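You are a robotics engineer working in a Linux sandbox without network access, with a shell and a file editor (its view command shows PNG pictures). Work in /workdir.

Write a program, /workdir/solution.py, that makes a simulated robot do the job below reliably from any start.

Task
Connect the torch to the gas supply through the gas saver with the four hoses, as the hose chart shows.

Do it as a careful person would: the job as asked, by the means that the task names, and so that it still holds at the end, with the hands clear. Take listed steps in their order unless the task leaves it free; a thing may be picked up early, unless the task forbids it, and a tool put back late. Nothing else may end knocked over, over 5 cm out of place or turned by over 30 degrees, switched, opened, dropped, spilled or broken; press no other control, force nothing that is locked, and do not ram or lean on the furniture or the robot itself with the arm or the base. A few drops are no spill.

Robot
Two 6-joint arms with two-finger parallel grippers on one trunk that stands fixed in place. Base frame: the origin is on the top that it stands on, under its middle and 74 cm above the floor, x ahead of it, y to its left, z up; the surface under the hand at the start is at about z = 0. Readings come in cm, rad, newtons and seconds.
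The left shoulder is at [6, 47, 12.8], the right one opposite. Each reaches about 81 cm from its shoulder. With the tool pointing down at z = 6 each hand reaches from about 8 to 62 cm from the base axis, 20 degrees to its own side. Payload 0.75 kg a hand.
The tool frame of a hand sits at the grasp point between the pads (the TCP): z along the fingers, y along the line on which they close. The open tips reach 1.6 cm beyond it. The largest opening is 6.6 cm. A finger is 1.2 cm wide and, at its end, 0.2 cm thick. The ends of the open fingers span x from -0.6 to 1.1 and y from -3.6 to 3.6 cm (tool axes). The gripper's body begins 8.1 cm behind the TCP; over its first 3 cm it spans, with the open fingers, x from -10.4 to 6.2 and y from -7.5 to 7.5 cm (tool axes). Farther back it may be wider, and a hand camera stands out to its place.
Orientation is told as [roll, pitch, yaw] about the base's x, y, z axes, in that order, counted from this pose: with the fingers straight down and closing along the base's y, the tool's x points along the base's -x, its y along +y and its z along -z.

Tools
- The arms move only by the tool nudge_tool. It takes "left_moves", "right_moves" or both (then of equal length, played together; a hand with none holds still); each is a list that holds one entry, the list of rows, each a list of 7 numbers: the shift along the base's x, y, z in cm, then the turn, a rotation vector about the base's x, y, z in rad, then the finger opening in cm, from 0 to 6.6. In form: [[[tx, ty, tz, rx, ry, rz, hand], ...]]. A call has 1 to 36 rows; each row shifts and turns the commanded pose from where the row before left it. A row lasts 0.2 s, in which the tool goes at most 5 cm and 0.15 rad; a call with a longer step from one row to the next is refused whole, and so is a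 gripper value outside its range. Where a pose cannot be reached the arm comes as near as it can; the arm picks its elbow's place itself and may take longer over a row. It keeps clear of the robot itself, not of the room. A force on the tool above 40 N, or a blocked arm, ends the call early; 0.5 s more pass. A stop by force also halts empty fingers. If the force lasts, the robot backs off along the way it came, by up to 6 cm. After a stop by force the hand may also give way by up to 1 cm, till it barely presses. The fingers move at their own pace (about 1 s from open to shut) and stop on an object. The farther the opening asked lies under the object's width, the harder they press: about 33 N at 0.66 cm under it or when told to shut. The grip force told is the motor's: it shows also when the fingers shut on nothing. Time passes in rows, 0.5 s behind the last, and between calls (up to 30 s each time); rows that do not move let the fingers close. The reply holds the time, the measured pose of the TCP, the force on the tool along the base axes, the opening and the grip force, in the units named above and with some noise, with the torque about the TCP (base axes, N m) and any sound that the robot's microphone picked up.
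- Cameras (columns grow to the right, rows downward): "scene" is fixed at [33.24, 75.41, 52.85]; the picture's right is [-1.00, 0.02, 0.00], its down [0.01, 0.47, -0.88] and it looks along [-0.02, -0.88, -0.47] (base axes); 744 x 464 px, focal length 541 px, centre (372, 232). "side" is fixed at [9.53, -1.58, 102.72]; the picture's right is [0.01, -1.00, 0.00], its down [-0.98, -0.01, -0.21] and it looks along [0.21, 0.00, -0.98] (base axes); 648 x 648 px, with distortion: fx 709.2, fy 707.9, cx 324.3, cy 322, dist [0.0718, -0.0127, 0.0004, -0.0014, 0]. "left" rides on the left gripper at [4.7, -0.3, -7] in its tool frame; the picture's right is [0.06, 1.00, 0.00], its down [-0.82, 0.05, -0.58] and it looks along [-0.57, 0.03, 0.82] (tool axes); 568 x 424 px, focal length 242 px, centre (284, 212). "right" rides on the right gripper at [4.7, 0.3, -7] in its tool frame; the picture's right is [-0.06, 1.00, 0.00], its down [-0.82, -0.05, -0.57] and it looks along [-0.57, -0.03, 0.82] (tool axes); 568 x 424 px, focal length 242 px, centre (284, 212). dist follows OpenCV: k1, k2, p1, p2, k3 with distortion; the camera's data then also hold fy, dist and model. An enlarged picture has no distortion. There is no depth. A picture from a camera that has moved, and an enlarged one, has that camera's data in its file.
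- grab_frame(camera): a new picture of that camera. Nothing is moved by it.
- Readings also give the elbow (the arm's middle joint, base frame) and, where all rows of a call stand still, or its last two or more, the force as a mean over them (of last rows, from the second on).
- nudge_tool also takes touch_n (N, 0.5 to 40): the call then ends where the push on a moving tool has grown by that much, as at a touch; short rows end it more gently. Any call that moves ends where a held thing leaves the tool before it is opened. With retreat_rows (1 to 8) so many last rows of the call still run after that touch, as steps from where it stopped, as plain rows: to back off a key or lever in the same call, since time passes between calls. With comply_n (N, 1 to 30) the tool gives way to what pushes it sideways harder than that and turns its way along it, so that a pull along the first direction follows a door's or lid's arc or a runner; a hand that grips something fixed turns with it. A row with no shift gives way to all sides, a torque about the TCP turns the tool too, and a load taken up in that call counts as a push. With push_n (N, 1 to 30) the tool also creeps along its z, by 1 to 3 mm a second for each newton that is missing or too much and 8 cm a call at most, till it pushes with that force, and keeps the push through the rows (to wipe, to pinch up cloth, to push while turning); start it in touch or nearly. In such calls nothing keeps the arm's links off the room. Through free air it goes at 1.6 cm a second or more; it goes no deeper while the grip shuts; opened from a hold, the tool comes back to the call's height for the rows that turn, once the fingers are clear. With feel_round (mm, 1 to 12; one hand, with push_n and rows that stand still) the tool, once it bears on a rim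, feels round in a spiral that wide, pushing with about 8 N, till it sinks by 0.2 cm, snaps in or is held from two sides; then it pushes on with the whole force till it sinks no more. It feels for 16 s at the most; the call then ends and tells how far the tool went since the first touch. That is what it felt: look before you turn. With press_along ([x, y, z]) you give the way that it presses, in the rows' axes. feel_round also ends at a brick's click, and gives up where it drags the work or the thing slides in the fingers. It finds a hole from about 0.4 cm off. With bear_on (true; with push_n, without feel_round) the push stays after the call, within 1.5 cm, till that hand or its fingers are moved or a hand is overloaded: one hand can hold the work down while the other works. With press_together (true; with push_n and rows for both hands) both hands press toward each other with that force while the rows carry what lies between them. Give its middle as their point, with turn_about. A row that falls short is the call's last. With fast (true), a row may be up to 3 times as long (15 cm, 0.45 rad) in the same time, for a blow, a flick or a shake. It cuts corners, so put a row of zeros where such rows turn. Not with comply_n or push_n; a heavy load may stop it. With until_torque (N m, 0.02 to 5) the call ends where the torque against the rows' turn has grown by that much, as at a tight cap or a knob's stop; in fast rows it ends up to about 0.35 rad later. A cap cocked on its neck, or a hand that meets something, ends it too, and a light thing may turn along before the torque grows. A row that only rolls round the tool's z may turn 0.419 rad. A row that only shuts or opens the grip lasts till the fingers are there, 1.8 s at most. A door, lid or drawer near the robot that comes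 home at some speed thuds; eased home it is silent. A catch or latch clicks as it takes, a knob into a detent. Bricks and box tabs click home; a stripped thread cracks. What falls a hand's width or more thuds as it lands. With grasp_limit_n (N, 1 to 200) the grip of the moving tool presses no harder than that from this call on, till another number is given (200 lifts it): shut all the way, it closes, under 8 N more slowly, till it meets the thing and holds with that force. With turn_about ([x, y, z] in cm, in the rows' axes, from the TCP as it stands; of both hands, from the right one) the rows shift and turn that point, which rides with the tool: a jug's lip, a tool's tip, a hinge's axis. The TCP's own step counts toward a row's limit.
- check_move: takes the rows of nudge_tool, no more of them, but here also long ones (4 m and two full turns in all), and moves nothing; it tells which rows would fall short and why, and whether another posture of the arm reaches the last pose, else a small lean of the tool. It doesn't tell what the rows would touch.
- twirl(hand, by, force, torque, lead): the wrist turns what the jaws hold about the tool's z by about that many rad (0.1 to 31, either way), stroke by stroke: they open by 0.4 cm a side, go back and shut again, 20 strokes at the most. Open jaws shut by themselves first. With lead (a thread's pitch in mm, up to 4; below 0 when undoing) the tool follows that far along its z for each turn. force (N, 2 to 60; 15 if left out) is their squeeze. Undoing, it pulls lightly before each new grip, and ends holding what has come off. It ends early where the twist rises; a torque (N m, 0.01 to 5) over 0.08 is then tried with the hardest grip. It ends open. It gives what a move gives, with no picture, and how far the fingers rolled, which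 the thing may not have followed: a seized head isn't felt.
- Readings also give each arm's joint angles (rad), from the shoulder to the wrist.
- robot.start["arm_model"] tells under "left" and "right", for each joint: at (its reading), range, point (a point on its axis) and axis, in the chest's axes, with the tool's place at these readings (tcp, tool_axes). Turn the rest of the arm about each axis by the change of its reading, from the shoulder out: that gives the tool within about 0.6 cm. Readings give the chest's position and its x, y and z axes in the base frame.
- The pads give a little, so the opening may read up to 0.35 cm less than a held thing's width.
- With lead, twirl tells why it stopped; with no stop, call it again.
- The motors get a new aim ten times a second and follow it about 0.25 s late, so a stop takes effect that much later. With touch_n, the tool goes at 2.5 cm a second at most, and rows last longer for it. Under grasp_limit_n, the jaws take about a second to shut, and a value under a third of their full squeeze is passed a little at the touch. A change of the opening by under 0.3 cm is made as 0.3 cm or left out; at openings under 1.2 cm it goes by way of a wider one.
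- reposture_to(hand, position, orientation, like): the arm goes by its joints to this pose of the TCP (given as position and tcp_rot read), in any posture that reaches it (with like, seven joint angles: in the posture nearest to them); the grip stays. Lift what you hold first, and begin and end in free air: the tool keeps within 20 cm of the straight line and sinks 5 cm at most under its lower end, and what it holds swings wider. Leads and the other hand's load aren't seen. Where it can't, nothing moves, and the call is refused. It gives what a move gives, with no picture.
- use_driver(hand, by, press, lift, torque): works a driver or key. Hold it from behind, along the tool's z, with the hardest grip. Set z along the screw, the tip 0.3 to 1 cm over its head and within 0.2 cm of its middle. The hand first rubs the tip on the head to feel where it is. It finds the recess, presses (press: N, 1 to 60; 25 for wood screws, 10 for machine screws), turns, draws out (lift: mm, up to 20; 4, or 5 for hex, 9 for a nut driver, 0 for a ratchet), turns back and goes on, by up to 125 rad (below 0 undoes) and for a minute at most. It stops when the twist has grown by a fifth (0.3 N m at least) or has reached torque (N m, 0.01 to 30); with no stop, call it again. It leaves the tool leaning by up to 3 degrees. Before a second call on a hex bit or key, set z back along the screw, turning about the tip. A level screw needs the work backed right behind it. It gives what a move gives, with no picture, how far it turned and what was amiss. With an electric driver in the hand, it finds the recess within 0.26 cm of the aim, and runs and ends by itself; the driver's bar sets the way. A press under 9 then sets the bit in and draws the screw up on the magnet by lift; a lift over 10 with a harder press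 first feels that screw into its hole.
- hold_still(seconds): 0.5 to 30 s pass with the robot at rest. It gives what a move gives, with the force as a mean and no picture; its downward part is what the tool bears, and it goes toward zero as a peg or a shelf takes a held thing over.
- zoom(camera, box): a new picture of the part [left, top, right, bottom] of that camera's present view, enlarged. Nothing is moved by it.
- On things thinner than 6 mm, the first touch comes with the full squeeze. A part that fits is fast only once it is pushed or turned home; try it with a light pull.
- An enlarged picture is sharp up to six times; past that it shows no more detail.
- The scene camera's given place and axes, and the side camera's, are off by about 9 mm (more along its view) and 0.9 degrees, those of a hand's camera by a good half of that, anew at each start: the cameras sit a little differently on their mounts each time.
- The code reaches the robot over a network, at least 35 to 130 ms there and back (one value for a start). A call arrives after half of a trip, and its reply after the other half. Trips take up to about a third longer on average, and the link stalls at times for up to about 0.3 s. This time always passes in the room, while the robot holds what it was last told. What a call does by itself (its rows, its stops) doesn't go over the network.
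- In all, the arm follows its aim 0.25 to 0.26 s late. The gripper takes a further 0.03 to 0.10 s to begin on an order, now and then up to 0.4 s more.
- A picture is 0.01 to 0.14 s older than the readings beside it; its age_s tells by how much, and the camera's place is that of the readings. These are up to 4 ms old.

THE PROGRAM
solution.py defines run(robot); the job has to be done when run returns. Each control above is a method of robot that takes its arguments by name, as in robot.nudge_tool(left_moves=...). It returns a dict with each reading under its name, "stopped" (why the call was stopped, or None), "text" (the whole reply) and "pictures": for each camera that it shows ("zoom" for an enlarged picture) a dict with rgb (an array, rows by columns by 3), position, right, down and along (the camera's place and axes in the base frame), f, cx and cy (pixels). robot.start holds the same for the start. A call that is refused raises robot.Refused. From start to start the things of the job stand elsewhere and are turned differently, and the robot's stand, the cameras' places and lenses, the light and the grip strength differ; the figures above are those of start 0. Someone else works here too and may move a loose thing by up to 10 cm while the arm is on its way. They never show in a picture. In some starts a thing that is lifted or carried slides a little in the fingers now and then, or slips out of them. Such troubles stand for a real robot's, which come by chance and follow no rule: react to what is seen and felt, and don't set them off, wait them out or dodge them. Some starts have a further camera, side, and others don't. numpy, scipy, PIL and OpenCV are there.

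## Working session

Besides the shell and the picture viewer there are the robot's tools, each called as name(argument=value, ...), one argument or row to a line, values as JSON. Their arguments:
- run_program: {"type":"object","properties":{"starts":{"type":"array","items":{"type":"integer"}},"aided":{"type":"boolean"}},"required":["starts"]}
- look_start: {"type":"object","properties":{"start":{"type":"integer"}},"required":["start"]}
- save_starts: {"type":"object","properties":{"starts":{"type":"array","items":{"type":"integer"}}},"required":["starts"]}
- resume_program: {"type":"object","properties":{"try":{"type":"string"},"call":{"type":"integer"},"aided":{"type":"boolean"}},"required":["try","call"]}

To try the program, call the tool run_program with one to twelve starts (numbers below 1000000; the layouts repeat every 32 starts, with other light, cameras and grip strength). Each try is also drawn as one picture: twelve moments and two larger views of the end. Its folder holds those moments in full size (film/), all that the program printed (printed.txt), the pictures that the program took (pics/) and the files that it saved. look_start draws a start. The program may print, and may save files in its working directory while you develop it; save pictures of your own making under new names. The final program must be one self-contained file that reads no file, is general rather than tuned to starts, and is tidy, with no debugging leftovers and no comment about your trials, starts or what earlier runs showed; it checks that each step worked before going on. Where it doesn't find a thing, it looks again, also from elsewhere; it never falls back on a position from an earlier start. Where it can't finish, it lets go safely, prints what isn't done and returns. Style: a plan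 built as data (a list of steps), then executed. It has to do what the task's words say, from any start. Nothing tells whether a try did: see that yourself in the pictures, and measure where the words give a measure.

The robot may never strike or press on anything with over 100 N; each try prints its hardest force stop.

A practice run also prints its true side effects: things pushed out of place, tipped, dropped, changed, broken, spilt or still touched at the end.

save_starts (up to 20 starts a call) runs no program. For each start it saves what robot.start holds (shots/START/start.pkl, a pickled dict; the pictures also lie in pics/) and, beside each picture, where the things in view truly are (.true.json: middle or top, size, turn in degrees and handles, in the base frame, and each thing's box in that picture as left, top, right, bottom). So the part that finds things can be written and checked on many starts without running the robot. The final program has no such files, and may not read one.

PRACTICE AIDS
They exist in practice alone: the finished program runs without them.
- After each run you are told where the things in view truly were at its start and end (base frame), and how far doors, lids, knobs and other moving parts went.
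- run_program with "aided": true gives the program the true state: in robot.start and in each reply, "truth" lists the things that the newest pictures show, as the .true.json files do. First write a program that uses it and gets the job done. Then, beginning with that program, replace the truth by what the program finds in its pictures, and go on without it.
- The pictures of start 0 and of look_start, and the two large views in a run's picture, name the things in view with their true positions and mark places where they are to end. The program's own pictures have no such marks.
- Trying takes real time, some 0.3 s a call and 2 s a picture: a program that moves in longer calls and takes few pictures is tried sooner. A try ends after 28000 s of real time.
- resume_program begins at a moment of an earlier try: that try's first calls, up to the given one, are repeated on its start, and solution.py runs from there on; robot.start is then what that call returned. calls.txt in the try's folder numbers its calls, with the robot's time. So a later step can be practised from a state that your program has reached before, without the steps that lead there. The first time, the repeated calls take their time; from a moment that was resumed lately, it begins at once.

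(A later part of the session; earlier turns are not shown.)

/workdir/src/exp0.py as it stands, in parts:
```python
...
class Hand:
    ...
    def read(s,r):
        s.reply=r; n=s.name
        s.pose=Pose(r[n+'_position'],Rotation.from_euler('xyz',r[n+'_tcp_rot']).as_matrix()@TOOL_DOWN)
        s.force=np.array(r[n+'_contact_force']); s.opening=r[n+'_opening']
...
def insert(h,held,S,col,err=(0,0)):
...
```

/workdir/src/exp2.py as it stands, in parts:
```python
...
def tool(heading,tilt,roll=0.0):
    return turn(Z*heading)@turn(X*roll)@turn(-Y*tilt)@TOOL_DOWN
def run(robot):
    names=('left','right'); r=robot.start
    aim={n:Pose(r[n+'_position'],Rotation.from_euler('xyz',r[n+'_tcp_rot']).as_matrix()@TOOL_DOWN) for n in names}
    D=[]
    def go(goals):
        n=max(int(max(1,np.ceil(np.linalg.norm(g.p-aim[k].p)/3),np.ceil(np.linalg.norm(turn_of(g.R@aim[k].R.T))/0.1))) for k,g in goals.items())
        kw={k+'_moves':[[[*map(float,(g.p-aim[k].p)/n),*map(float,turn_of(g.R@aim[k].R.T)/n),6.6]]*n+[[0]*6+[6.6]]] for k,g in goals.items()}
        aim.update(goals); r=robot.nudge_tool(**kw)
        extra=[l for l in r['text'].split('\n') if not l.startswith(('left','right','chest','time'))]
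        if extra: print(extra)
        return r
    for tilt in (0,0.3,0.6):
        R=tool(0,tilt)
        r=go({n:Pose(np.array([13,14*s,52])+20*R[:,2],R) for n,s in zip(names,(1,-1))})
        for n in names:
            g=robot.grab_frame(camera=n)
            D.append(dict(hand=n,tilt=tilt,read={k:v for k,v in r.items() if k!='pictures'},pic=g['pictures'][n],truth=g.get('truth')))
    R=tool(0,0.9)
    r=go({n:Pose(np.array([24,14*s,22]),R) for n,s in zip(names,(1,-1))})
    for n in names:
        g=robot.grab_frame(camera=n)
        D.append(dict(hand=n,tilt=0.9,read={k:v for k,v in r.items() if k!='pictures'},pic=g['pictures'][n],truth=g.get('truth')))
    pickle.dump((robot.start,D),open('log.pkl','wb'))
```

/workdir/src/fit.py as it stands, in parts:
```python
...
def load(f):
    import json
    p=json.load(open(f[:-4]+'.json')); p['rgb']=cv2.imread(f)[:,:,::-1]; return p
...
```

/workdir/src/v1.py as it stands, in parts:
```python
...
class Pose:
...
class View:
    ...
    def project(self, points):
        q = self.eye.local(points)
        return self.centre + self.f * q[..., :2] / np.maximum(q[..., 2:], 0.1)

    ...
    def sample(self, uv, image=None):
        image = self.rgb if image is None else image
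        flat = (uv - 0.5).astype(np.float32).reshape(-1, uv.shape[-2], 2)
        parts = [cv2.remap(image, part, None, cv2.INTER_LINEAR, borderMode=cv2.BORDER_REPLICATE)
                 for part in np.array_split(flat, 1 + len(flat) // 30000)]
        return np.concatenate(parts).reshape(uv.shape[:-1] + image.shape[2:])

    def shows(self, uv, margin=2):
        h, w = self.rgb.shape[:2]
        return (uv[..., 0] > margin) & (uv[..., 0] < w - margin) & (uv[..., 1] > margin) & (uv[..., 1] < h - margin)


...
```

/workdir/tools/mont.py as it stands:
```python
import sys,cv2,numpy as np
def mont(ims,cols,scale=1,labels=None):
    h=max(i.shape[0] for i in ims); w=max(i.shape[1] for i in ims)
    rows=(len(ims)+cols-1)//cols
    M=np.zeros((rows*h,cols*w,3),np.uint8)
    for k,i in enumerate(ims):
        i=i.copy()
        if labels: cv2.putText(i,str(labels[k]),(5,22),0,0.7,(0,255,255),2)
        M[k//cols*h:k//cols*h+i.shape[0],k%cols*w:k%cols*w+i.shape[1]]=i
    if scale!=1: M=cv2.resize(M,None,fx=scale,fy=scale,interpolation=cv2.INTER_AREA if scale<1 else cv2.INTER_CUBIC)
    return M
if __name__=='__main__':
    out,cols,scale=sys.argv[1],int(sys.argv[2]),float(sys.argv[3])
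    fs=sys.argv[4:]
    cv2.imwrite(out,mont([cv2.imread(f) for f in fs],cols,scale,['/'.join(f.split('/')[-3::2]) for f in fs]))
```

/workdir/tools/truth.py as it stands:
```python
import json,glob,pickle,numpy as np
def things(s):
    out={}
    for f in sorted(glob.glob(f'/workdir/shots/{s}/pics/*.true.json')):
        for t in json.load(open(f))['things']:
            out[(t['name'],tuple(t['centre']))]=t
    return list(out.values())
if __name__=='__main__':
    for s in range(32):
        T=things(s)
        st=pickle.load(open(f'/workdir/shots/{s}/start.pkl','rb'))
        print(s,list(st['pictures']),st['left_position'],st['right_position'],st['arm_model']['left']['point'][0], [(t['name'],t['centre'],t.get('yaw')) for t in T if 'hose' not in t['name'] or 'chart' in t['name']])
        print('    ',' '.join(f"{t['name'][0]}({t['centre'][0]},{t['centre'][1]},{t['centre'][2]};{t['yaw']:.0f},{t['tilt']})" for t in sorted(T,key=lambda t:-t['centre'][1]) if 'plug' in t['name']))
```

```bash
cd /workdir; cut -c1-150 runs/014_start0/printed.txt | head -42; head -1 runs/014_start0/printed.txt | cut -c1-1500
```

```text
{'stopped': None, 'text': "left hand would fall short: row 1 (row 1: the arm would meet the robot's body; short by 1.0 cm and 0.0 rad; no clear postur
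(13, 14, 52)
    left hand would fall short: row 1 (row 1: the arm would meet the robot's body; short by 1.0 cm and 0.0 rad; no clear posture reach
    left hand would fall short: row 1 (row 1: the arm would meet the robot's body; short by 0.6 cm and 0.017 rad; no clear posture rea
    left hand would fall short: row 1 (row 1: the arm would meet the robot's body; short by 0.5 cm and 0.052 rad; no clear posture rea
    left hand would fall short: row 1 (row 1: the arm would meet the robot's body; short by 0.9 cm and 0.087 rad; no clear posture rea
(16, 14, 52)
    every row is in reach
    every row is in reach
    every row is in reach
    every row is in reach
(19, 14, 52)
    every row is in reach
    every row is in reach
    every row is in reach
    every row is in reach
(13, 20, 52)
    every row is in reach
    every row is in reach
    every row is in reach
    every row is in reach
(13, 26, 52)
    every row is in reach
    every row is in reach
    every row is in reach
    every row is in reach
(16, 20, 46)
    every row is in reach
    every row is in reach
    every row is in reach
    every row is in reach
(13, 14, 44)
    left hand would fall short: row 1 (row 1: the arm would meet the robot's body; short by 1.1 cm and 0.0 rad; no clear posture reach
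    left hand would fall short: row 1 (row 1: the arm would meet the robot's body; short by 0.7 cm and 0.017 rad; no clear posture rea
    every row is in reach
    left hand would fall short: row 1 (row 1: the arm would meet the robot's body; short by 0.4 cm and 0.087 rad; no clear posture rea
(13, 14, 36)
    left hand would fall short: row 1 (row 1: the arm would meet the robot's body; short by 1.3 cm and 0.0 rad; no clear posture reach
    left hand would fall short: row 1 (row 1: the arm would meet the robot's body; short by 1.1 cm and 0.017 rad; no clear posture rea
    left hand would fall short: row 1 (row 1: the arm would meet the robot's body; short by 0.8 cm and 0.052 rad; no clear posture rea
    left hand would fall short: row 1 (row 1: the arm would meet the robot's body; short by 0.6 cm and 0.087 rad; no clear posture rea
(19, 10, 44)
{'stopped': None, 'text': "left hand would fall short: row 1 (row 1: the arm would meet the robot's body; short by 1.0 cm and 0.0 rad; no clear posture reaches the last pose from here; it does with the tool turned by [-0.262, 0.0, 0.0] rad about the base axes)", 'left hand would fall short': "row 1 (row 1: the arm would meet the robot's body; short by 1.0 cm and 0.0 rad; no clear posture reaches the last pose from here; it does with the tool turned by [-0.262, 0.0, 0.0] rad about the base axes)", 'truth': [{'name': 'blue hose', 'centre': [17.5, 11.0, 0.5], 'corners': [[13.2, 19.6, 0.4], [17.2, 1.9, 0.4], [30.1, 0.7, 0.9], [23.3, 26.3, 0.9]], 'top_z': 0.9}, {'name': 'blue hose plug', 'centre': [26.2, 27.0, 0.9], 'size': [2.0, 1.7, 5.6], 'yaw': -75.0, 'tilt': 90, 'foot_top_z': [0.0, 1.7]}, {'name': 'blue hose plug', 'centre': [33.0, 1.4, 0.9], 'size': [2.0, 1.7, 5.6], 'yaw': -75.0, 'tilt': 90, 'foot_top_z': [0.0, 1.7]}, {'name':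 'red hose', 'centre': [31.1, 18.5, 0.5], 'corners': [[28.1, 23.1, 0.4], [29.8, 12.9, 0.4], [38.0, 11.9, 0.9], [36.6, 26.3, 0.9]], 'top_z': 0.9}, {'name': 'red hose plug', 'centre': [39.6, 26.6, 0.9], 'size': [2.0, 1.7, 5.6], 'yaw': -85.0, 'tilt': 90, 'foot_top_z': [0.0, 1.7]}, {'name': 'red hose plug', 'centre': [41.0, 12.2, 0.9], 'size': [2.0, 1.7, 5.6], 'yaw': -85.0, 'tilt': 90, 'foot_top_z': [0.0, 1.7]}, {'name': 'blue hose', 'centre': [23.9, -25.8, 0.7], 'corners': [[19.2, -17.5, 1.1], [23.4, -34.4, 0.4], [37.3, -33.4, 0.9], [28.0, -10.3, 0.9]], 'to
```

```bash
cd /workdir; python - <<'E'
s=open('src/exp2.py').read()
s=s.replace("for tilt in (0,0.3,0.6):","for tilt in (-0.1,0.25,0.6):").replace("[13,14*s,52]","[17,14*s,52]")
s=s.replace("R=tool(0,0.9)","R=tool(0,0.85)").replace("Pose(np.array([24,14*s,22]),R)","Pose(np.array([17,14*s,35])+20*R[:,2],R)")
s=s.replace("if not l.startswith(('left','right','chest','time'))","if 'reach' in l or not l.startswith(('left','right','chest','time'))")
open('src/exp2.py','w').write(s)
E
cat src/v1.py src/kin.py src/exp2.py > solution.py
```

```text
(no output)
```

run_program(
  starts=[0,3],
  aided=true,
)

```text
start 0: the program ran to its end; ended at 8 s after 12 calls; force stops 0; side effects: none; picture: runs/015_start0/film.png
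truly, at the start (base frame, cm): blue hose middle [17.5, 11.0, 0.5]; blue hose plug middle [26.2, 27.0, 0.9], turned -75.0 degrees; blue hose plug middle [33.0, 1.4, 0.9], turned -75.0 degrees; red hose middle [31.1, 18.5, 0.5]; red hose plug middle [39.6, 26.6, 0.9], turned -85.0 degrees; red hose plug middle [41.0, 12.2, 0.9], turned -85.0 degrees; blue hose middle [23.9, -25.8, 0.7]; blue hose plug middle [30.7, -8.9, 0.9], turned -63.0 degrees; blue hose plug middle [40.0, -32.1, 0.9], turned -64.0 degrees; red hose middle [18.7, -11.9, 0.5]; red hose plug middle [27.6, -3.3, 0.9], turned -79.0 degrees; red hose plug middle [28.1, -17.6, 0.9], turned -78.0 degrees; hose chart middle [61.2, -5.8, 14.8], turned -89.0 degrees
truly, at the end (base frame, cm): blue hose middle [17.5, 11.0, 0.5]; blue hose plug middle [26.2, 27.0, 0.9], turned -75.0 degrees; blue hose plug middle [33.0, 1.4, 0.9], turned -75.0 degrees; red hose middle [31.1, 18.5, 0.5]; red hose plug middle [39.6, 26.6, 0.9], turned -85.0 degrees; red hose plug middle [41.0, 12.2, 0.9], turned -85.0 degrees; blue hose middle [23.9, -25.8, 0.7]; blue hose plug middle [30.7, -8.9, 0.9], turned -63.0 degrees; blue hose plug middle [40.0, -32.1, 0.9], turned -64.0 degrees; red hose middle [18.7, -11.9, 0.5]; red hose plug middle [27.6, -3.3, 0.9], turned -79.0 degrees; red hose plug middle [28.1, -17.6, 0.9], turned -78.0 degrees; hose chart middle [61.2, -5.8, 14.8], turned -89.0 degrees; scrap tray middle [28.0, 49.0, 1.5], turned -90.0 degrees

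start 3: the program ran to its end; ended at 7 s after 12 calls; force stops 0; side effects: none; picture: runs/015_start3/film.png
truly, at the start (base frame, cm): blue hose middle [20.3, 10.5, 0.7]; blue hose plug middle [30.4, 26.2, 0.9], turned -76.0 degrees; blue hose plug middle [34.8, -0.2, 0.9], turned -78.0 degrees; red hose middle [30.3, 19.4, 0.5]; red hose plug middle [39.9, 27.5, 0.9], turned -94.0 degrees; red hose plug middle [39.0, 13.1, 0.9], turned -94.0 degrees; blue hose middle [27.3, -4.4, 0.5]; blue hose plug middle [42.4, 5.2, 0.9], turned -103.0 degrees; blue hose plug middle [36.6, -19.7, 0.9], turned -103.0 degrees; red hose middle [38.6, -25.6, 0.5]; red hose plug middle [49.9, -20.3, 0.9], turned -108.0 degrees; red hose plug middle [45.5, -34.1, 0.9], turned -108.0 degrees; hose chart middle [65.8, -0.3, 14.8], turned -93.0 degrees
truly, at the end (base frame, cm): blue hose middle [20.3, 10.5, 0.7]; blue hose plug middle [30.4, 26.2, 0.9], turned -76.0 degrees; blue hose plug middle [34.8, -0.2, 0.9], turned -78.0 degrees; red hose middle [30.3, 19.4, 0.5]; red hose plug middle [39.9, 27.5, 0.9], turned -94.0 degrees; red hose plug middle [39.0, 13.1, 0.9], turned -94.0 degrees; blue hose middle [27.3, -4.4, 0.5]; blue hose plug middle [42.4, 5.2, 0.9], turned -103.0 degrees; blue hose plug middle [36.6, -19.7, 0.9], turned -103.0 degrees; red hose middle [38.6, -25.6, 0.5]; red hose plug middle [49.9, -20.3, 0.9], turned -108.0 degrees; red hose plug middle [45.5, -34.1, 0.9], turned -108.0 degrees; hose chart middle [65.8, -0.3, 14.8], turned -93.0 degrees; scrap tray middle [33.0, 49.0, 1.5], turned -90.0 degrees
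```

```bash
cd /workdir; python tools/mont.py v/a.jpg 4 0.85 $(ls runs/015_start0/pics/*.png runs/015_start3/pics/*.png | grep -v /000_)
```

```text
(no output)
```

View /workdir/v/a.jpg

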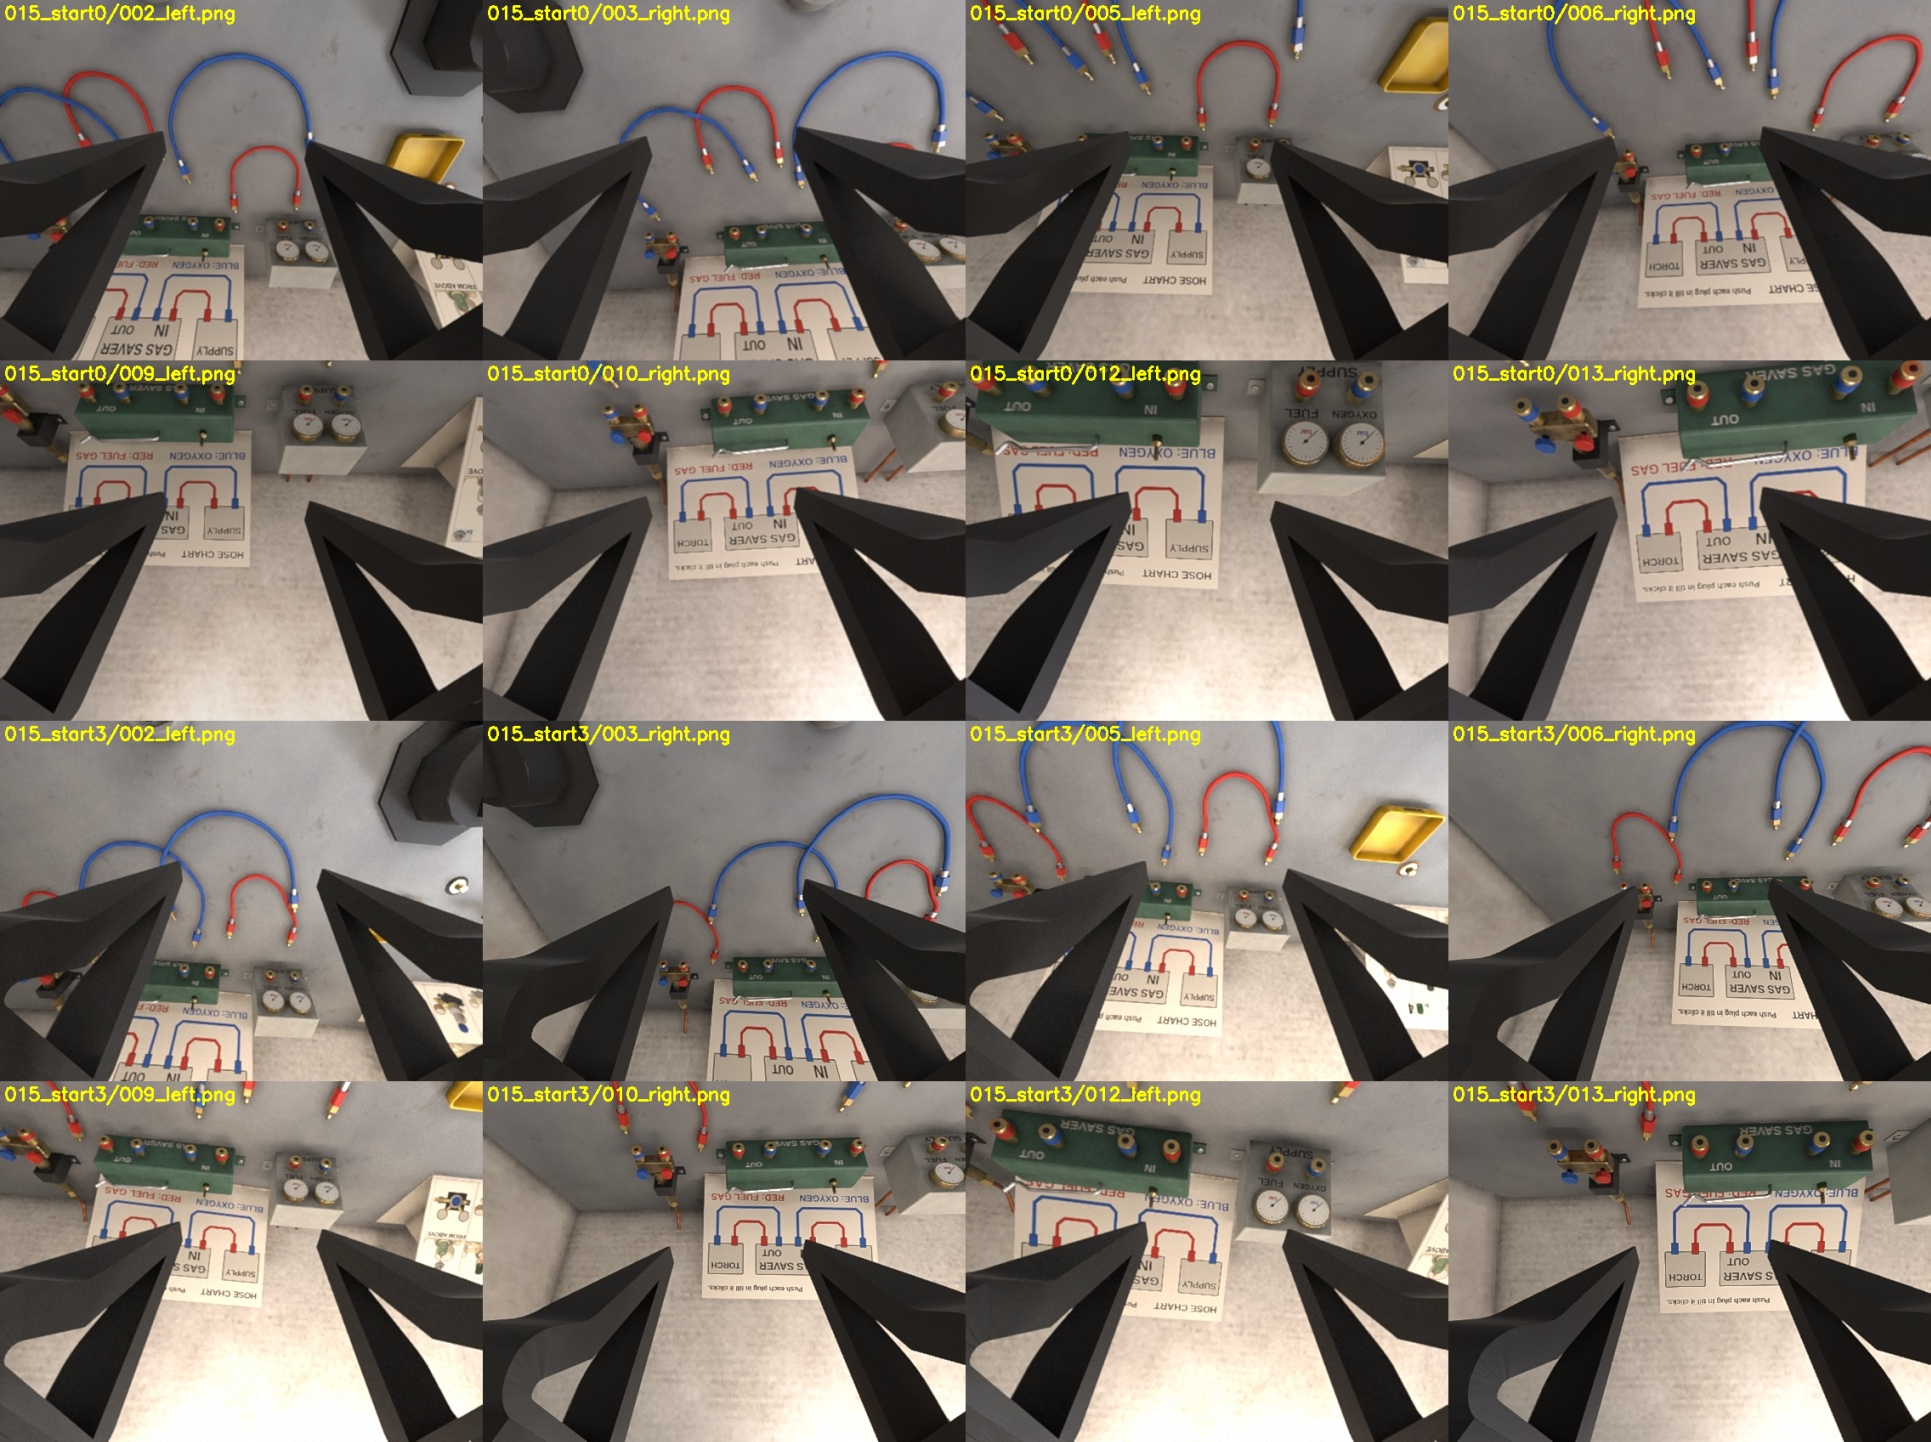

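```bash
cd /workdir; sed -i 's/for tilt in (-0.1,0.25,0.6):/for tilt in (0,0.25,0.5):/; s/R=tool(0,0.85)/R=tool(0,0.66)/' src/exp2.py; cat src/v1.py src/kin.py src/exp2.py > solution.py
```

```text
(no output)
```

run_program(
  starts=[2,3,5,9,12,16,17,18,24,25,30,31],
  aided=true,
)

```text
start 2: the program ran to its end; ended at 8 s after 12 calls; force stops 0; side effects: none; picture: runs/016_start2/film.png
truly, at the start (base frame, cm): blue hose middle [22.6, 16.0, 0.5]; blue hose plug middle [36.0, 28.5, 0.9], turned -94.0 degrees; blue hose plug middle [34.2, 2.0, 0.9], turned -93.0 degrees; red hose middle [20.1, 15.6, 1.1]; red hose plug middle [26.9, 24.7, 0.9], turned -73.0 degrees; red hose plug middle [30.5, 14.2, 0.9], turned -57.0 degrees; blue hose middle [17.3, -22.3, 0.7]; blue hose plug middle [28.0, -7.5, 0.9], turned -78.0 degrees; blue hose plug middle [31.3, -32.8, 0.9], turned -80.0 degrees; red hose middle [20.2, -12.2, 0.5]; red hose plug middle [28.6, -4.2, 0.9], turned -84.0 degrees; red hose plug middle [30.3, -17.9, 0.9], turned -81.0 degrees; hose chart middle [55.2, -2.1, 14.8], turned -92.0 degrees
truly, at the end (base frame, cm): blue hose middle [22.6, 16.0, 0.5]; blue hose plug middle [36.0, 28.5, 0.9], turned -94.0 degrees; blue hose plug middle [34.2, 2.0, 0.9], turned -93.0 degrees; red hose middle [20.1, 15.6, 1.1]; red hose plug middle [26.9, 24.7, 0.9], turned -73.0 degrees; red hose plug middle [30.5, 14.2, 0.9], turned -57.0 degrees; blue hose middle [17.3, -22.3, 0.7]; blue hose plug middle [28.0, -7.5, 0.9], turned -78.0 degrees; blue hose plug middle [31.3, -32.8, 0.9], turned -80.0 degrees; red hose middle [20.2, -12.2, 0.5]; red hose plug middle [28.6, -4.2, 0.9], turned -84.0 degrees; red hose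 plug middle [30.3, -17.9, 0.9], turned -81.0 degrees; hose chart middle [55.2, -2.1, 14.8], turned -92.0 degrees; scrap tray middle [23.0, 49.0, 1.5], turned -90.0 degrees

start 3: the program ran to its end; ended at 7 s after 12 calls; force stops 0; side effects: none; picture: runs/016_start3/film.png
truly, at the start (base frame, cm): blue hose middle [20.3, 10.5, 0.7]; blue hose plug middle [30.4, 26.2, 0.9], turned -76.0 degrees; blue hose plug middle [34.8, -0.2, 0.9], turned -78.0 degrees; red hose middle [30.3, 19.4, 0.5]; red hose plug middle [39.9, 27.5, 0.9], turned -94.0 degrees; red hose plug middle [39.0, 13.1, 0.9], turned -94.0 degrees; blue hose middle [27.3, -4.4, 0.5]; blue hose plug middle [42.4, 5.2, 0.9], turned -103.0 degrees; blue hose plug middle [36.6, -19.7, 0.9], turned -103.0 degrees; red hose middle [38.6, -25.6, 0.5]; red hose plug middle [49.9, -20.3, 0.9], turned -108.0 degrees; red hose plug middle [45.5, -34.1, 0.9], turned -108.0 degrees; hose chart middle [65.8, -0.3, 14.8], turned -93.0 degrees
truly, at the end (base frame, cm): blue hose middle [20.3, 10.5, 0.7]; blue hose plug middle [30.4, 26.2, 0.9], turned -76.0 degrees; blue hose plug middle [34.8, -0.2, 0.9], turned -78.0 degrees; red hose middle [30.3, 19.4, 0.5]; red hose plug middle [39.9, 27.5, 0.9], turned -94.0 degrees; red hose plug middle [39.0, 13.1, 0.9], turned -94.0 degrees; blue hose middle [27.3, -4.4, 0.5]; blue hose plug middle [42.4, 5.2, 0.9], turned -103.0 degrees; blue hose plug middle [36.6, -19.7, 0.9], turned -103.0 degrees; red hose middle [38.6, -25.6, 0.5]; red hose plug middle [49.9, -20.3, 0.9], turned -108.0 degrees; red hose plug middle [45.5, -34.1, 0.9], turned -108.0 degrees; scrap tray middle [33.0, 49.0, 1.5], turned -90.0 degrees; hose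 chart middle [65.8, -0.3, 14.8], turned -93.0 degrees

start 5: the program ran to its end; ended at 7 s after 12 calls; force stops 0; side effects: none; picture: runs/016_start5/film.png
truly, at the start (base frame, cm): blue hose middle [22.0, 11.8, 0.5]; blue hose plug middle [32.9, 26.4, 0.9], turned -83.0 degrees; blue hose plug middle [36.0, 0.1, 0.9], turned -83.0 degrees; red hose middle [32.0, 11.5, 0.5]; red hose plug middle [38.6, 21.2, 0.9], turned -72.0 degrees; red hose plug middle [43.1, 7.4, 0.9], turned -72.0 degrees; blue hose middle [27.6, -16.1, 0.7]; blue hose plug middle [41.2, -6.8, 0.9], turned -107.0 degrees; blue hose plug middle [38.9, -29.8, 0.9], turned -97.0 degrees; red hose middle [34.1, -29.1, 0.5]; red hose plug middle [39.8, -18.7, 0.9], turned -65.0 degrees; red hose plug middle [45.4, -31.9, 0.9], turned -66.0 degrees; hose chart middle [65.6, -0.5, 14.8], turned -92.0 degrees
truly, at the end (base frame, cm): blue hose middle [22.0, 11.8, 0.5]; blue hose plug middle [32.9, 26.4, 0.9], turned -83.0 degrees; blue hose plug middle [36.0, 0.1, 0.9], turned -83.0 degrees; red hose middle [32.0, 11.5, 0.5]; red hose plug middle [38.6, 21.2, 0.9], turned -72.0 degrees; red hose plug middle [43.1, 7.4, 0.9], turned -72.0 degrees; blue hose middle [27.6, -16.1, 0.7]; blue hose plug middle [41.2, -6.8, 0.9], turned -107.0 degrees; blue hose plug middle [38.9, -29.8, 0.9], turned -97.0 degrees; red hose middle [34.1, -29.1, 0.5]; red hose plug middle [39.8, -18.7, 0.9], turned -65.0 degrees; red hose plug middle [45.4, -31.9, 0.9], turned -66.0 degrees; hose chart middle [65.6, -0.5, 14.8], turned -92.0 degrees; scrap tray middle [33.0, 49.0, 1.5], turned -90.0 degrees

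start 9: the program ran to its end; ended at 7 s after 12 calls; force stops 0; side effects: none; picture: runs/016_start9/film.png
truly, at the start (base frame, cm): blue hose middle [23.6, -1.1, 0.5]; blue hose plug middle [28.3, 16.6, 0.9], turned -62.0 degrees; blue hose plug middle [41.0, -6.7, 0.9], turned -61.0 degrees; red hose middle [33.2, 6.7, 0.5]; red hose plug middle [42.2, 14.2, 0.9], turned -88.0 degrees; red hose plug middle [42.7, -0.3, 0.9], turned -88.0 degrees; blue hose middle [30.6, -29.9, 0.5]; blue hose plug middle [43.5, -17.6, 0.9], turned -91.0 degrees; blue hose plug middle [42.7, -43.1, 0.9], turned -92.0 degrees; red hose middle [25.3, -21.6, 0.9]; red hose plug middle [33.9, -14.0, 0.9], turned -88.0 degrees; red hose plug middle [35.3, -28.0, 0.9], turned -86.0 degrees; hose chart middle [66.5, -14.4, 14.8], turned -86.0 degrees; scrap tray middle [33.0, 39.0, 1.5], turned -90.0 degrees
truly, at the end (base frame, cm): blue hose middle [23.6, -1.1, 0.5]; blue hose plug middle [28.3, 16.6, 0.9], turned -62.0 degrees; blue hose plug middle [41.0, -6.7, 0.9], turned -61.0 degrees; red hose middle [33.2, 6.7, 0.5]; red hose plug middle [42.2, 14.2, 0.9], turned -88.0 degrees; red hose plug middle [42.7, -0.3, 0.9], turned -88.0 degrees; blue hose middle [30.6, -29.9, 0.5]; blue hose plug middle [43.5, -17.6, 0.9], turned -91.0 degrees; blue hose plug middle [42.7, -43.1, 0.9], turned -92.0 degrees; red hose middle [25.3, -21.6, 0.9]; red hose plug middle [33.9, -14.0, 0.9], turned -88.0 degrees; red hose plug middle [35.3, -28.0, 0.9], turned -86.0 degrees; scrap tray middle [33.0, 39.0, 1.5], turned -90.0 degrees; hose chart middle [66.5, -14.4, 14.8], turned -86.0 degrees

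start 12: the program ran to its end; ended at 9 s after 12 calls; force stops 0; side effects: none; picture: runs/016_start12/film.png
truly, at the start (base frame, cm): blue hose middle [20.8, 18.6, 0.6]; blue hose plug middle [36.1, 28.1, 0.9], turned -107.0 degrees; blue hose plug middle [28.9, 1.0, 1.0], turned -116.0 degrees; red hose middle [30.4, 9.6, 0.9]; red hose plug middle [40.3, 15.5, 0.9], turned -95.0 degrees; red hose plug middle [39.0, 1.0, 0.9], turned -95.0 degrees; blue hose middle [25.0, -6.7, 0.6]; blue hose plug middle [38.1, 5.2, 0.9], turned -96.0 degrees; blue hose plug middle [36.4, -21.7, 1.0], turned -102.0 degrees; red hose middle [34.9, -22.2, 0.5]; red hose plug middle [46.5, -20.4, 0.9], turned -119.0 degrees; red hose plug middle [39.4, -33.0, 0.9], turned -120.0 degrees; hose chart middle [62.1, -3.5, 14.8], turned -89.0 degrees
truly, at the end (base frame, cm): blue hose middle [20.8, 18.6, 0.6]; blue hose plug middle [36.1, 28.1, 0.9], turned -107.0 degrees; blue hose plug middle [28.9, 1.0, 1.0], turned -116.0 degrees; red hose middle [30.4, 9.6, 0.9]; red hose plug middle [40.3, 15.5, 0.9], turned -95.0 degrees; red hose plug middle [39.0, 1.0, 0.9], turned -95.0 degrees; blue hose middle [25.0, -6.7, 0.6]; blue hose plug middle [38.1, 5.2, 0.9], turned -96.0 degrees; blue hose plug middle [36.4, -21.7, 1.0], turned -102.0 degrees; red hose middle [34.9, -22.2, 0.5]; red hose plug middle [46.5, -20.4, 0.9], turned -119.0 degrees; red hose plug middle [39.4, -33.0, 0.9], turned -120.0 degrees; hose chart middle [62.1, -3.5, 14.8], turned -89.0 degrees; scrap tray middle [28.0, 49.0, 1.5], turned -90.0 degrees

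start 16: the program ran to its end; ended at 8 s after 12 calls; force stops 0; side effects: none; picture: runs/016_start16/film.png
truly, at the start (base frame, cm): blue hose middle [26.3, 19.9, 0.5]; blue hose plug middle [35.7, 35.5, 0.9], turned -77.0 degrees; blue hose plug middle [41.5, 9.7, 0.9], turned -78.0 degrees; red hose middle [27.9, 7.8, 0.8]; red hose plug middle [36.3, 15.6, 0.9], turned -84.0 degrees; red hose plug middle [37.7, 3.9, 0.9], turned -70.0 degrees; blue hose middle [24.7, -12.8, 0.5]; blue hose plug middle [38.9, -1.9, 0.9], turned -98.0 degrees; blue hose plug middle [35.3, -27.1, 0.9], turned -98.0 degrees; red hose middle [41.2, -16.2, 0.5]; red hose plug middle [53.0, -16.0, 0.9], turned -127.0 degrees; red hose plug middle [44.3, -27.6, 0.9], turned -127.0 degrees; hose chart middle [67.2, 2.8, 14.8], turned -92.0 degrees; scrap tray middle [33.0, 54.0, 1.5], turned -90.0 degrees
truly, at the end (base frame, cm): blue hose middle [26.3, 19.9, 0.5]; blue hose plug middle [35.7, 35.5, 0.9], turned -77.0 degrees; blue hose plug middle [41.5, 9.7, 0.9], turned -78.0 degrees; red hose middle [27.9, 7.8, 0.8]; red hose plug middle [36.3, 15.6, 0.9], turned -84.0 degrees; red hose plug middle [37.7, 3.9, 0.9], turned -70.0 degrees; blue hose middle [24.7, -12.8, 0.5]; blue hose plug middle [38.9, -1.9, 0.9], turned -98.0 degrees; blue hose plug middle [35.3, -27.1, 0.9], turned -98.0 degrees; red hose middle [41.2, -16.2, 0.5]; red hose plug middle [53.0, -16.0, 0.9], turned -127.0 degrees; red hose plug middle [44.3, -27.6, 0.9], turned -127.0 degrees; hose chart middle [67.2, 2.8, 14.8], turned -92.0 degrees; scrap tray middle [33.0, 54.0, 1.5], turned -90.0 degrees

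start 17: the program ran to its end; ended at 9 s after 12 calls; force stops 0; side effects: none; picture: runs/016_start17/film.png
truly, at the start (base frame, cm): blue hose middle [15.0, 1.9, 0.5]; blue hose plug middle [23.3, 19.5, 0.9], turned -67.0 degrees; blue hose plug middle [30.4, -8.4, 0.9], turned -77.0 degrees; red hose middle [20.3, 9.9, 0.5]; red hose plug middle [31.9, 12.6, 0.9], turned -113.0 degrees; red hose plug middle [25.6, -0.4, 0.9], turned -115.0 degrees; blue hose middle [20.2, -25.6, 0.5]; blue hose plug middle [35.5, -16.3, 0.9], turned -104.0 degrees; blue hose plug middle [29.1, -41.0, 0.9], turned -104.0 degrees; red hose middle [27.8, -32.7, 0.5]; red hose plug middle [32.6, -22.0, 0.9], turned -62.0 degrees; red hose plug middle [39.3, -34.8, 0.9], turned -62.0 degrees; brown diaphragm middle [36.0, 50.0, 0.9], turned -90.0 degrees; scrap tray middle [28.0, 39.0, 1.5], turned -90.0 degrees; new diaphragm middle [19.0, 50.0, 0.9], turned -90.0 degrees; leaflet middle [56.8, 67.0, 13.3], turned -90.0 degrees
truly, at the end (base frame, cm): blue hose middle [15.0, 1.9, 0.5]; blue hose plug middle [23.3, 19.5, 0.9], turned -67.0 degrees; blue hose plug middle [30.4, -8.4, 0.9], turned -77.0 degrees; red hose middle [20.3, 9.9, 0.5]; red hose plug middle [31.9, 12.6, 0.9], turned -113.0 degrees; red hose plug middle [25.6, -0.4, 0.9], turned -115.0 degrees; blue hose middle [20.2, -25.6, 0.5]; blue hose plug middle [35.5, -16.3, 0.9], turned -104.0 degrees; blue hose plug middle [29.1, -41.0, 0.9], turned -104.0 degrees; red hose middle [27.8, -32.7, 0.5]; red hose plug middle [32.6, -22.0, 0.9], turned -62.0 degrees; red hose plug middle [39.3, -34.8, 0.9], turned -62.0 degrees; scrap tray middle [28.0, 39.0, 1.5], turned -90.0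 degrees; hose chart middle [61.4, -11.5, 14.8], turned -86.0 degrees; brown diaphragm middle [36.0, 50.0, 0.9], turned -90.0 degrees; new diaphragm middle [19.0, 50.0, 0.9], turned -90.0 degrees

start 18: the program ran to its end; ended at 8 s after 12 calls; force stops 0; side effects: none; picture: runs/016_start18/film.png
truly, at the start (base frame, cm): blue hose middle [27.6, 20.0, 0.5]; blue hose plug middle [44.0, 28.1, 0.9], turned -110.0 degrees; blue hose plug middle [34.8, 3.2, 0.9], turned -110.0 degrees; red hose middle [33.6, 12.3, 0.5]; red hose plug middle [39.9, 22.3, 0.9], turned -70.0 degrees; red hose plug middle [44.8, 8.6, 0.9], turned -70.0 degrees; blue hose middle [24.0, -18.7, 0.7]; blue hose plug middle [38.5, -8.5, 1.0], turned -99.0 degrees; blue hose plug middle [34.5, -32.9, 0.9], turned -98.0 degrees; red hose middle [34.2, -12.7, 0.5]; red hose plug middle [40.5, -2.8, 0.9], turned -71.0 degrees; red hose plug middle [45.3, -16.5, 0.9], turned -71.0 degrees; hose chart middle [65.3, -2.4, 14.8], turned -85.0 degrees
truly, at the end (base frame, cm): blue hose middle [27.6, 20.0, 0.5]; blue hose plug middle [44.0, 28.1, 0.9], turned -110.0 degrees; blue hose plug middle [34.8, 3.2, 0.9], turned -110.0 degrees; red hose middle [33.6, 12.3, 0.5]; red hose plug middle [39.9, 22.3, 0.9], turned -70.0 degrees; red hose plug middle [44.8, 8.6, 0.9], turned -70.0 degrees; blue hose middle [24.0, -18.7, 0.7]; blue hose plug middle [38.5, -8.5, 1.0], turned -99.0 degrees; blue hose plug middle [34.5, -32.9, 0.9], turned -98.0 degrees; red hose middle [34.2, -12.7, 0.5]; red hose plug middle [40.5, -2.8, 0.9], turned -71.0 degrees; red hose plug middle [45.3, -16.5, 0.9], turned -71.0 degrees; hose chart middle [65.3, -2.4, 14.8], turned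 -85.0 degrees; scrap tray middle [33.0, 49.0, 1.5], turned -90.0 degrees

start 24: the program ran to its end; ended at 8 s after 12 calls; force stops 0; side effects: none; picture: runs/016_start24/film.png
truly, at the start (base frame, cm): blue hose middle [23.5, 20.7, 0.5]; blue hose plug middle [34.8, 33.6, 0.9], turned -85.0 degrees; blue hose plug middle [37.2, 7.2, 0.9], turned -85.0 degrees; red hose middle [36.5, 22.7, 0.5]; red hose plug middle [42.2, 33.0, 0.9], turned -67.0 degrees; red hose plug middle [47.8, 19.6, 0.9], turned -67.0 degrees; blue hose middle [17.3, -8.5, 0.5]; blue hose plug middle [23.6, 8.2, 0.9], turned -66.0 degrees; blue hose plug middle [33.9, -15.1, 0.9], turned -66.0 degrees; red hose middle [39.0, -15.8, 0.5]; red hose plug middle [42.2, -5.1, 0.9], turned -60.0 degrees; red hose plug middle [49.5, -17.6, 0.9], turned -60.0 degrees; hose chart middle [66.8, 4.3, 14.8], turned -89.0 degrees
truly, at the end (base frame, cm): blue hose middle [23.5, 20.7, 0.5]; blue hose plug middle [34.8, 33.6, 0.9], turned -85.0 degrees; blue hose plug middle [37.2, 7.2, 0.9], turned -85.0 degrees; red hose middle [36.5, 22.7, 0.5]; red hose plug middle [42.2, 33.0, 0.9], turned -67.0 degrees; red hose plug middle [47.8, 19.6, 0.9], turned -67.0 degrees; blue hose middle [17.3, -8.5, 0.5]; blue hose plug middle [23.6, 8.2, 0.9], turned -66.0 degrees; blue hose plug middle [33.9, -15.1, 0.9], turned -66.0 degrees; red hose middle [39.0, -15.8, 0.5]; red hose plug middle [42.2, -5.1, 0.9], turned -60.0 degrees; red hose plug middle [49.5, -17.6, 0.9], turned -60.0 degrees; hose chart middle [66.8, 4.3, 14.8], turned -89.0 degrees; scrap tray middle [33.0, 54.0, 1.5], turned -90.0 degrees

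start 25: the program ran to its end; ended at 8 s after 12 calls; force stops 0; side effects: none; picture: runs/016_start25/film.png
truly, at the start (base frame, cm): blue hose middle [20.7, 10.3, 0.5]; blue hose plug middle [33.4, 23.5, 0.9], turned -90.0 degrees; blue hose plug middle [33.2, -3.0, 0.9], turned -90.0 degrees; red hose middle [35.1, 14.3, 0.5]; red hose plug middle [44.6, 21.3, 0.9], turned -92.0 degrees; red hose plug middle [44.2, 6.8, 0.9], turned -91.0 degrees; blue hose middle [36.3, -21.5, 0.5]; blue hose plug middle [42.5, -5.5, 0.9], turned -70.0 degrees; blue hose plug middle [51.2, -29.5, 0.9], turned -70.0 degrees; red hose middle [19.6, -16.1, 0.5]; red hose plug middle [27.2, -7.2, 0.9], turned -78.0 degrees; red hose plug middle [30.1, -21.4, 0.9], turned -78.0 degrees; hose chart middle [67.0, -5.8, 14.8], turned -89.0 degrees
truly, at the end (base frame, cm): blue hose middle [20.7, 10.3, 0.5]; blue hose plug middle [33.4, 23.5, 0.9], turned -90.0 degrees; blue hose plug middle [33.2, -3.0, 0.9], turned -90.0 degrees; red hose middle [35.1, 14.3, 0.5]; red hose plug middle [44.6, 21.3, 0.9], turned -92.0 degrees; red hose plug middle [44.2, 6.8, 0.9], turned -91.0 degrees; blue hose middle [36.3, -21.5, 0.5]; blue hose plug middle [42.5, -5.5, 0.9], turned -70.0 degrees; blue hose plug middle [51.2, -29.5, 0.9], turned -70.0 degrees; red hose middle [19.6, -16.1, 0.5]; red hose plug middle [27.2, -7.2, 0.9], turned -78.0 degrees; red hose plug middle [30.1, -21.4, 0.9], turned -78.0 degrees; scrap tray middle [33.0, 44.0, 1.5], turned -90.0 degrees; hose chart middle [67.0, -5.8, 14.8], turned -89.0 degrees; new diaphragm middle [24.0, 55.0, 0.9], turned -90.0 degrees

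start 30: the program ran to its end; ended at 7 s after 12 calls; force stops 0; side effects: none; picture: runs/016_start30/film.png
truly, at the start (base frame, cm): blue hose middle [31.9, 8.1, 0.5]; blue hose plug middle [46.1, 19.5, 0.9], turned -98.0 degrees; blue hose plug middle [42.5, -6.8, 0.9], turned -98.0 degrees; red hose middle [32.5, 12.1, 0.5]; red hose plug middle [44.2, 12.4, 0.9], turned -127.0 degrees; red hose plug middle [35.6, 0.7, 0.9], turned -126.0 degrees; blue hose middle [26.6, -27.5, 0.5]; blue hose plug middle [41.7, -18.0, 0.9], turned -103.0 degrees; blue hose plug middle [35.9, -42.8, 0.9], turned -103.0 degrees; red hose middle [35.7, -35.2, 1.0]; red hose plug middle [44.9, -28.6, 0.9], turned -90.0 degrees; red hose plug middle [45.0, -43.1, 0.9], turned -90.0 degrees; hose chart middle [66.2, -12.4, 14.8], turned -86.0 degrees; scrap tray middle [33.0, 39.0, 1.5], turned -90.0 degrees
truly, at the end (base frame, cm): blue hose middle [31.9, 8.1, 0.5]; blue hose plug middle [46.1, 19.5, 0.9], turned -98.0 degrees; blue hose plug middle [42.5, -6.8, 0.9], turned -98.0 degrees; red hose middle [32.5, 12.1, 0.5]; red hose plug middle [44.2, 12.4, 0.9], turned -127.0 degrees; red hose plug middle [35.6, 0.7, 0.9], turned -126.0 degrees; blue hose middle [26.6, -27.5, 0.5]; blue hose plug middle [41.7, -18.0, 0.9], turned -103.0 degrees; blue hose plug middle [35.9, -42.8, 0.9], turned -103.0 degrees; red hose middle [35.7, -35.2, 1.0]; red hose plug middle [44.9, -28.6, 0.9], turned -90.0 degrees; red hose plug middle [45.0, -43.1, 0.9], turned -90.0 degrees; scrap tray middle [33.0, 39.0, 1.5], turned -90.0 degrees; hose chart middle [66.2, -12.4, 14.8], turned -86.0 degrees

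start 31: the program ran to its end; ended at 8 s after 12 calls; force stops 0; side effects: none; picture: runs/016_start31/film.png
truly, at the start (base frame, cm): blue hose middle [28.4, 10.0, 0.9]; blue hose plug middle [40.9, 24.2, 0.9], turned -82.0 degrees; blue hose plug middle [41.0, -2.2, 0.9], turned -85.0 degrees; red hose middle [26.4, 6.2, 0.5]; red hose plug middle [32.1, 16.3, 0.9], turned -67.0 degrees; red hose plug middle [37.6, 3.9, 0.9], turned -62.0 degrees; blue hose middle [30.5, -23.4, 0.5]; blue hose plug middle [44.8, -12.6, 0.9], turned -99.0 degrees; blue hose plug middle [40.9, -37.8, 0.9], turned -98.0 degrees; red hose middle [25.0, -23.3, 1.3]; red hose plug middle [35.0, -17.9, 0.9], turned -99.0 degrees; red hose plug middle [33.7, -30.5, 0.9], turned -90.0 degrees; hose chart middle [66.7, -4.2, 14.8], turned -91.0 degrees
truly, at the end (base frame, cm): blue hose middle [28.4, 10.0, 0.9]; blue hose plug middle [40.9, 24.2, 0.9], turned -82.0 degrees; blue hose plug middle [41.0, -2.2, 0.9], turned -85.0 degrees; red hose middle [26.4, 6.2, 0.5]; red hose plug middle [32.1, 16.3, 0.9], turned -67.0 degrees; red hose plug middle [37.6, 3.9, 0.9], turned -62.0 degrees; blue hose middle [30.5, -23.4, 0.5]; blue hose plug middle [44.8, -12.6, 0.9], turned -99.0 degrees; blue hose plug middle [40.9, -37.8, 0.9], turned -98.0 degrees; red hose middle [25.0, -23.3, 1.3]; red hose plug middle [35.0, -17.9, 0.9], turned -99.0 degrees; red hose plug middle [33.7, -30.5, 0.9], turned -90.0 degrees; scrap tray middle [33.0, 44.0, 1.5], turned -90.0 degrees; hose chart middle [66.7, -4.2, 14.8], turned -91.0 degrees
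```

```bash
cd /workdir; cat > tools/ortho.py <<'E'
import pickle,sys,glob
exec(open('/workdir/src/v1.py').read())
sys.path.insert(0,'/workdir/tools')
from mont import mont
from truth import things
ims=[];lab=[]
for s in map(int,sys.argv[1:]):
    st,D=pickle.load(open(f'/workdir/runs/016_start{s}/log.pkl','rb'))
    for d in D[:4]:
        v=View(d['pic']); k=4
        xs,ys=np.meshgrid(np.arange(65,0,-1/k),np.arange(55,-55,-1/k),indexing='ij')
        P=np.stack([xs,ys,0*xs+0.9],-1); uv=v.project(P)
        im=(v.sample(uv)*v.shows(uv)[...,None]).astype(np.uint8)[...,::-1].copy()
        for t in things(s):
            if 'plug' in t['name']: cv2.circle(im,(int((55-t['centre'][1])*k),int((65-t['centre'][0])*k)),2,(0,255,0),-1)
        ims.append(im); lab.append(f"{s} {d['hand']} {d['tilt']}")
cv2.imwrite('/workdir/v/a.jpg',mont(ims,4,1,lab))
E
python tools/ortho.py 2 5 12 16 17
```

```text
(no output)
```

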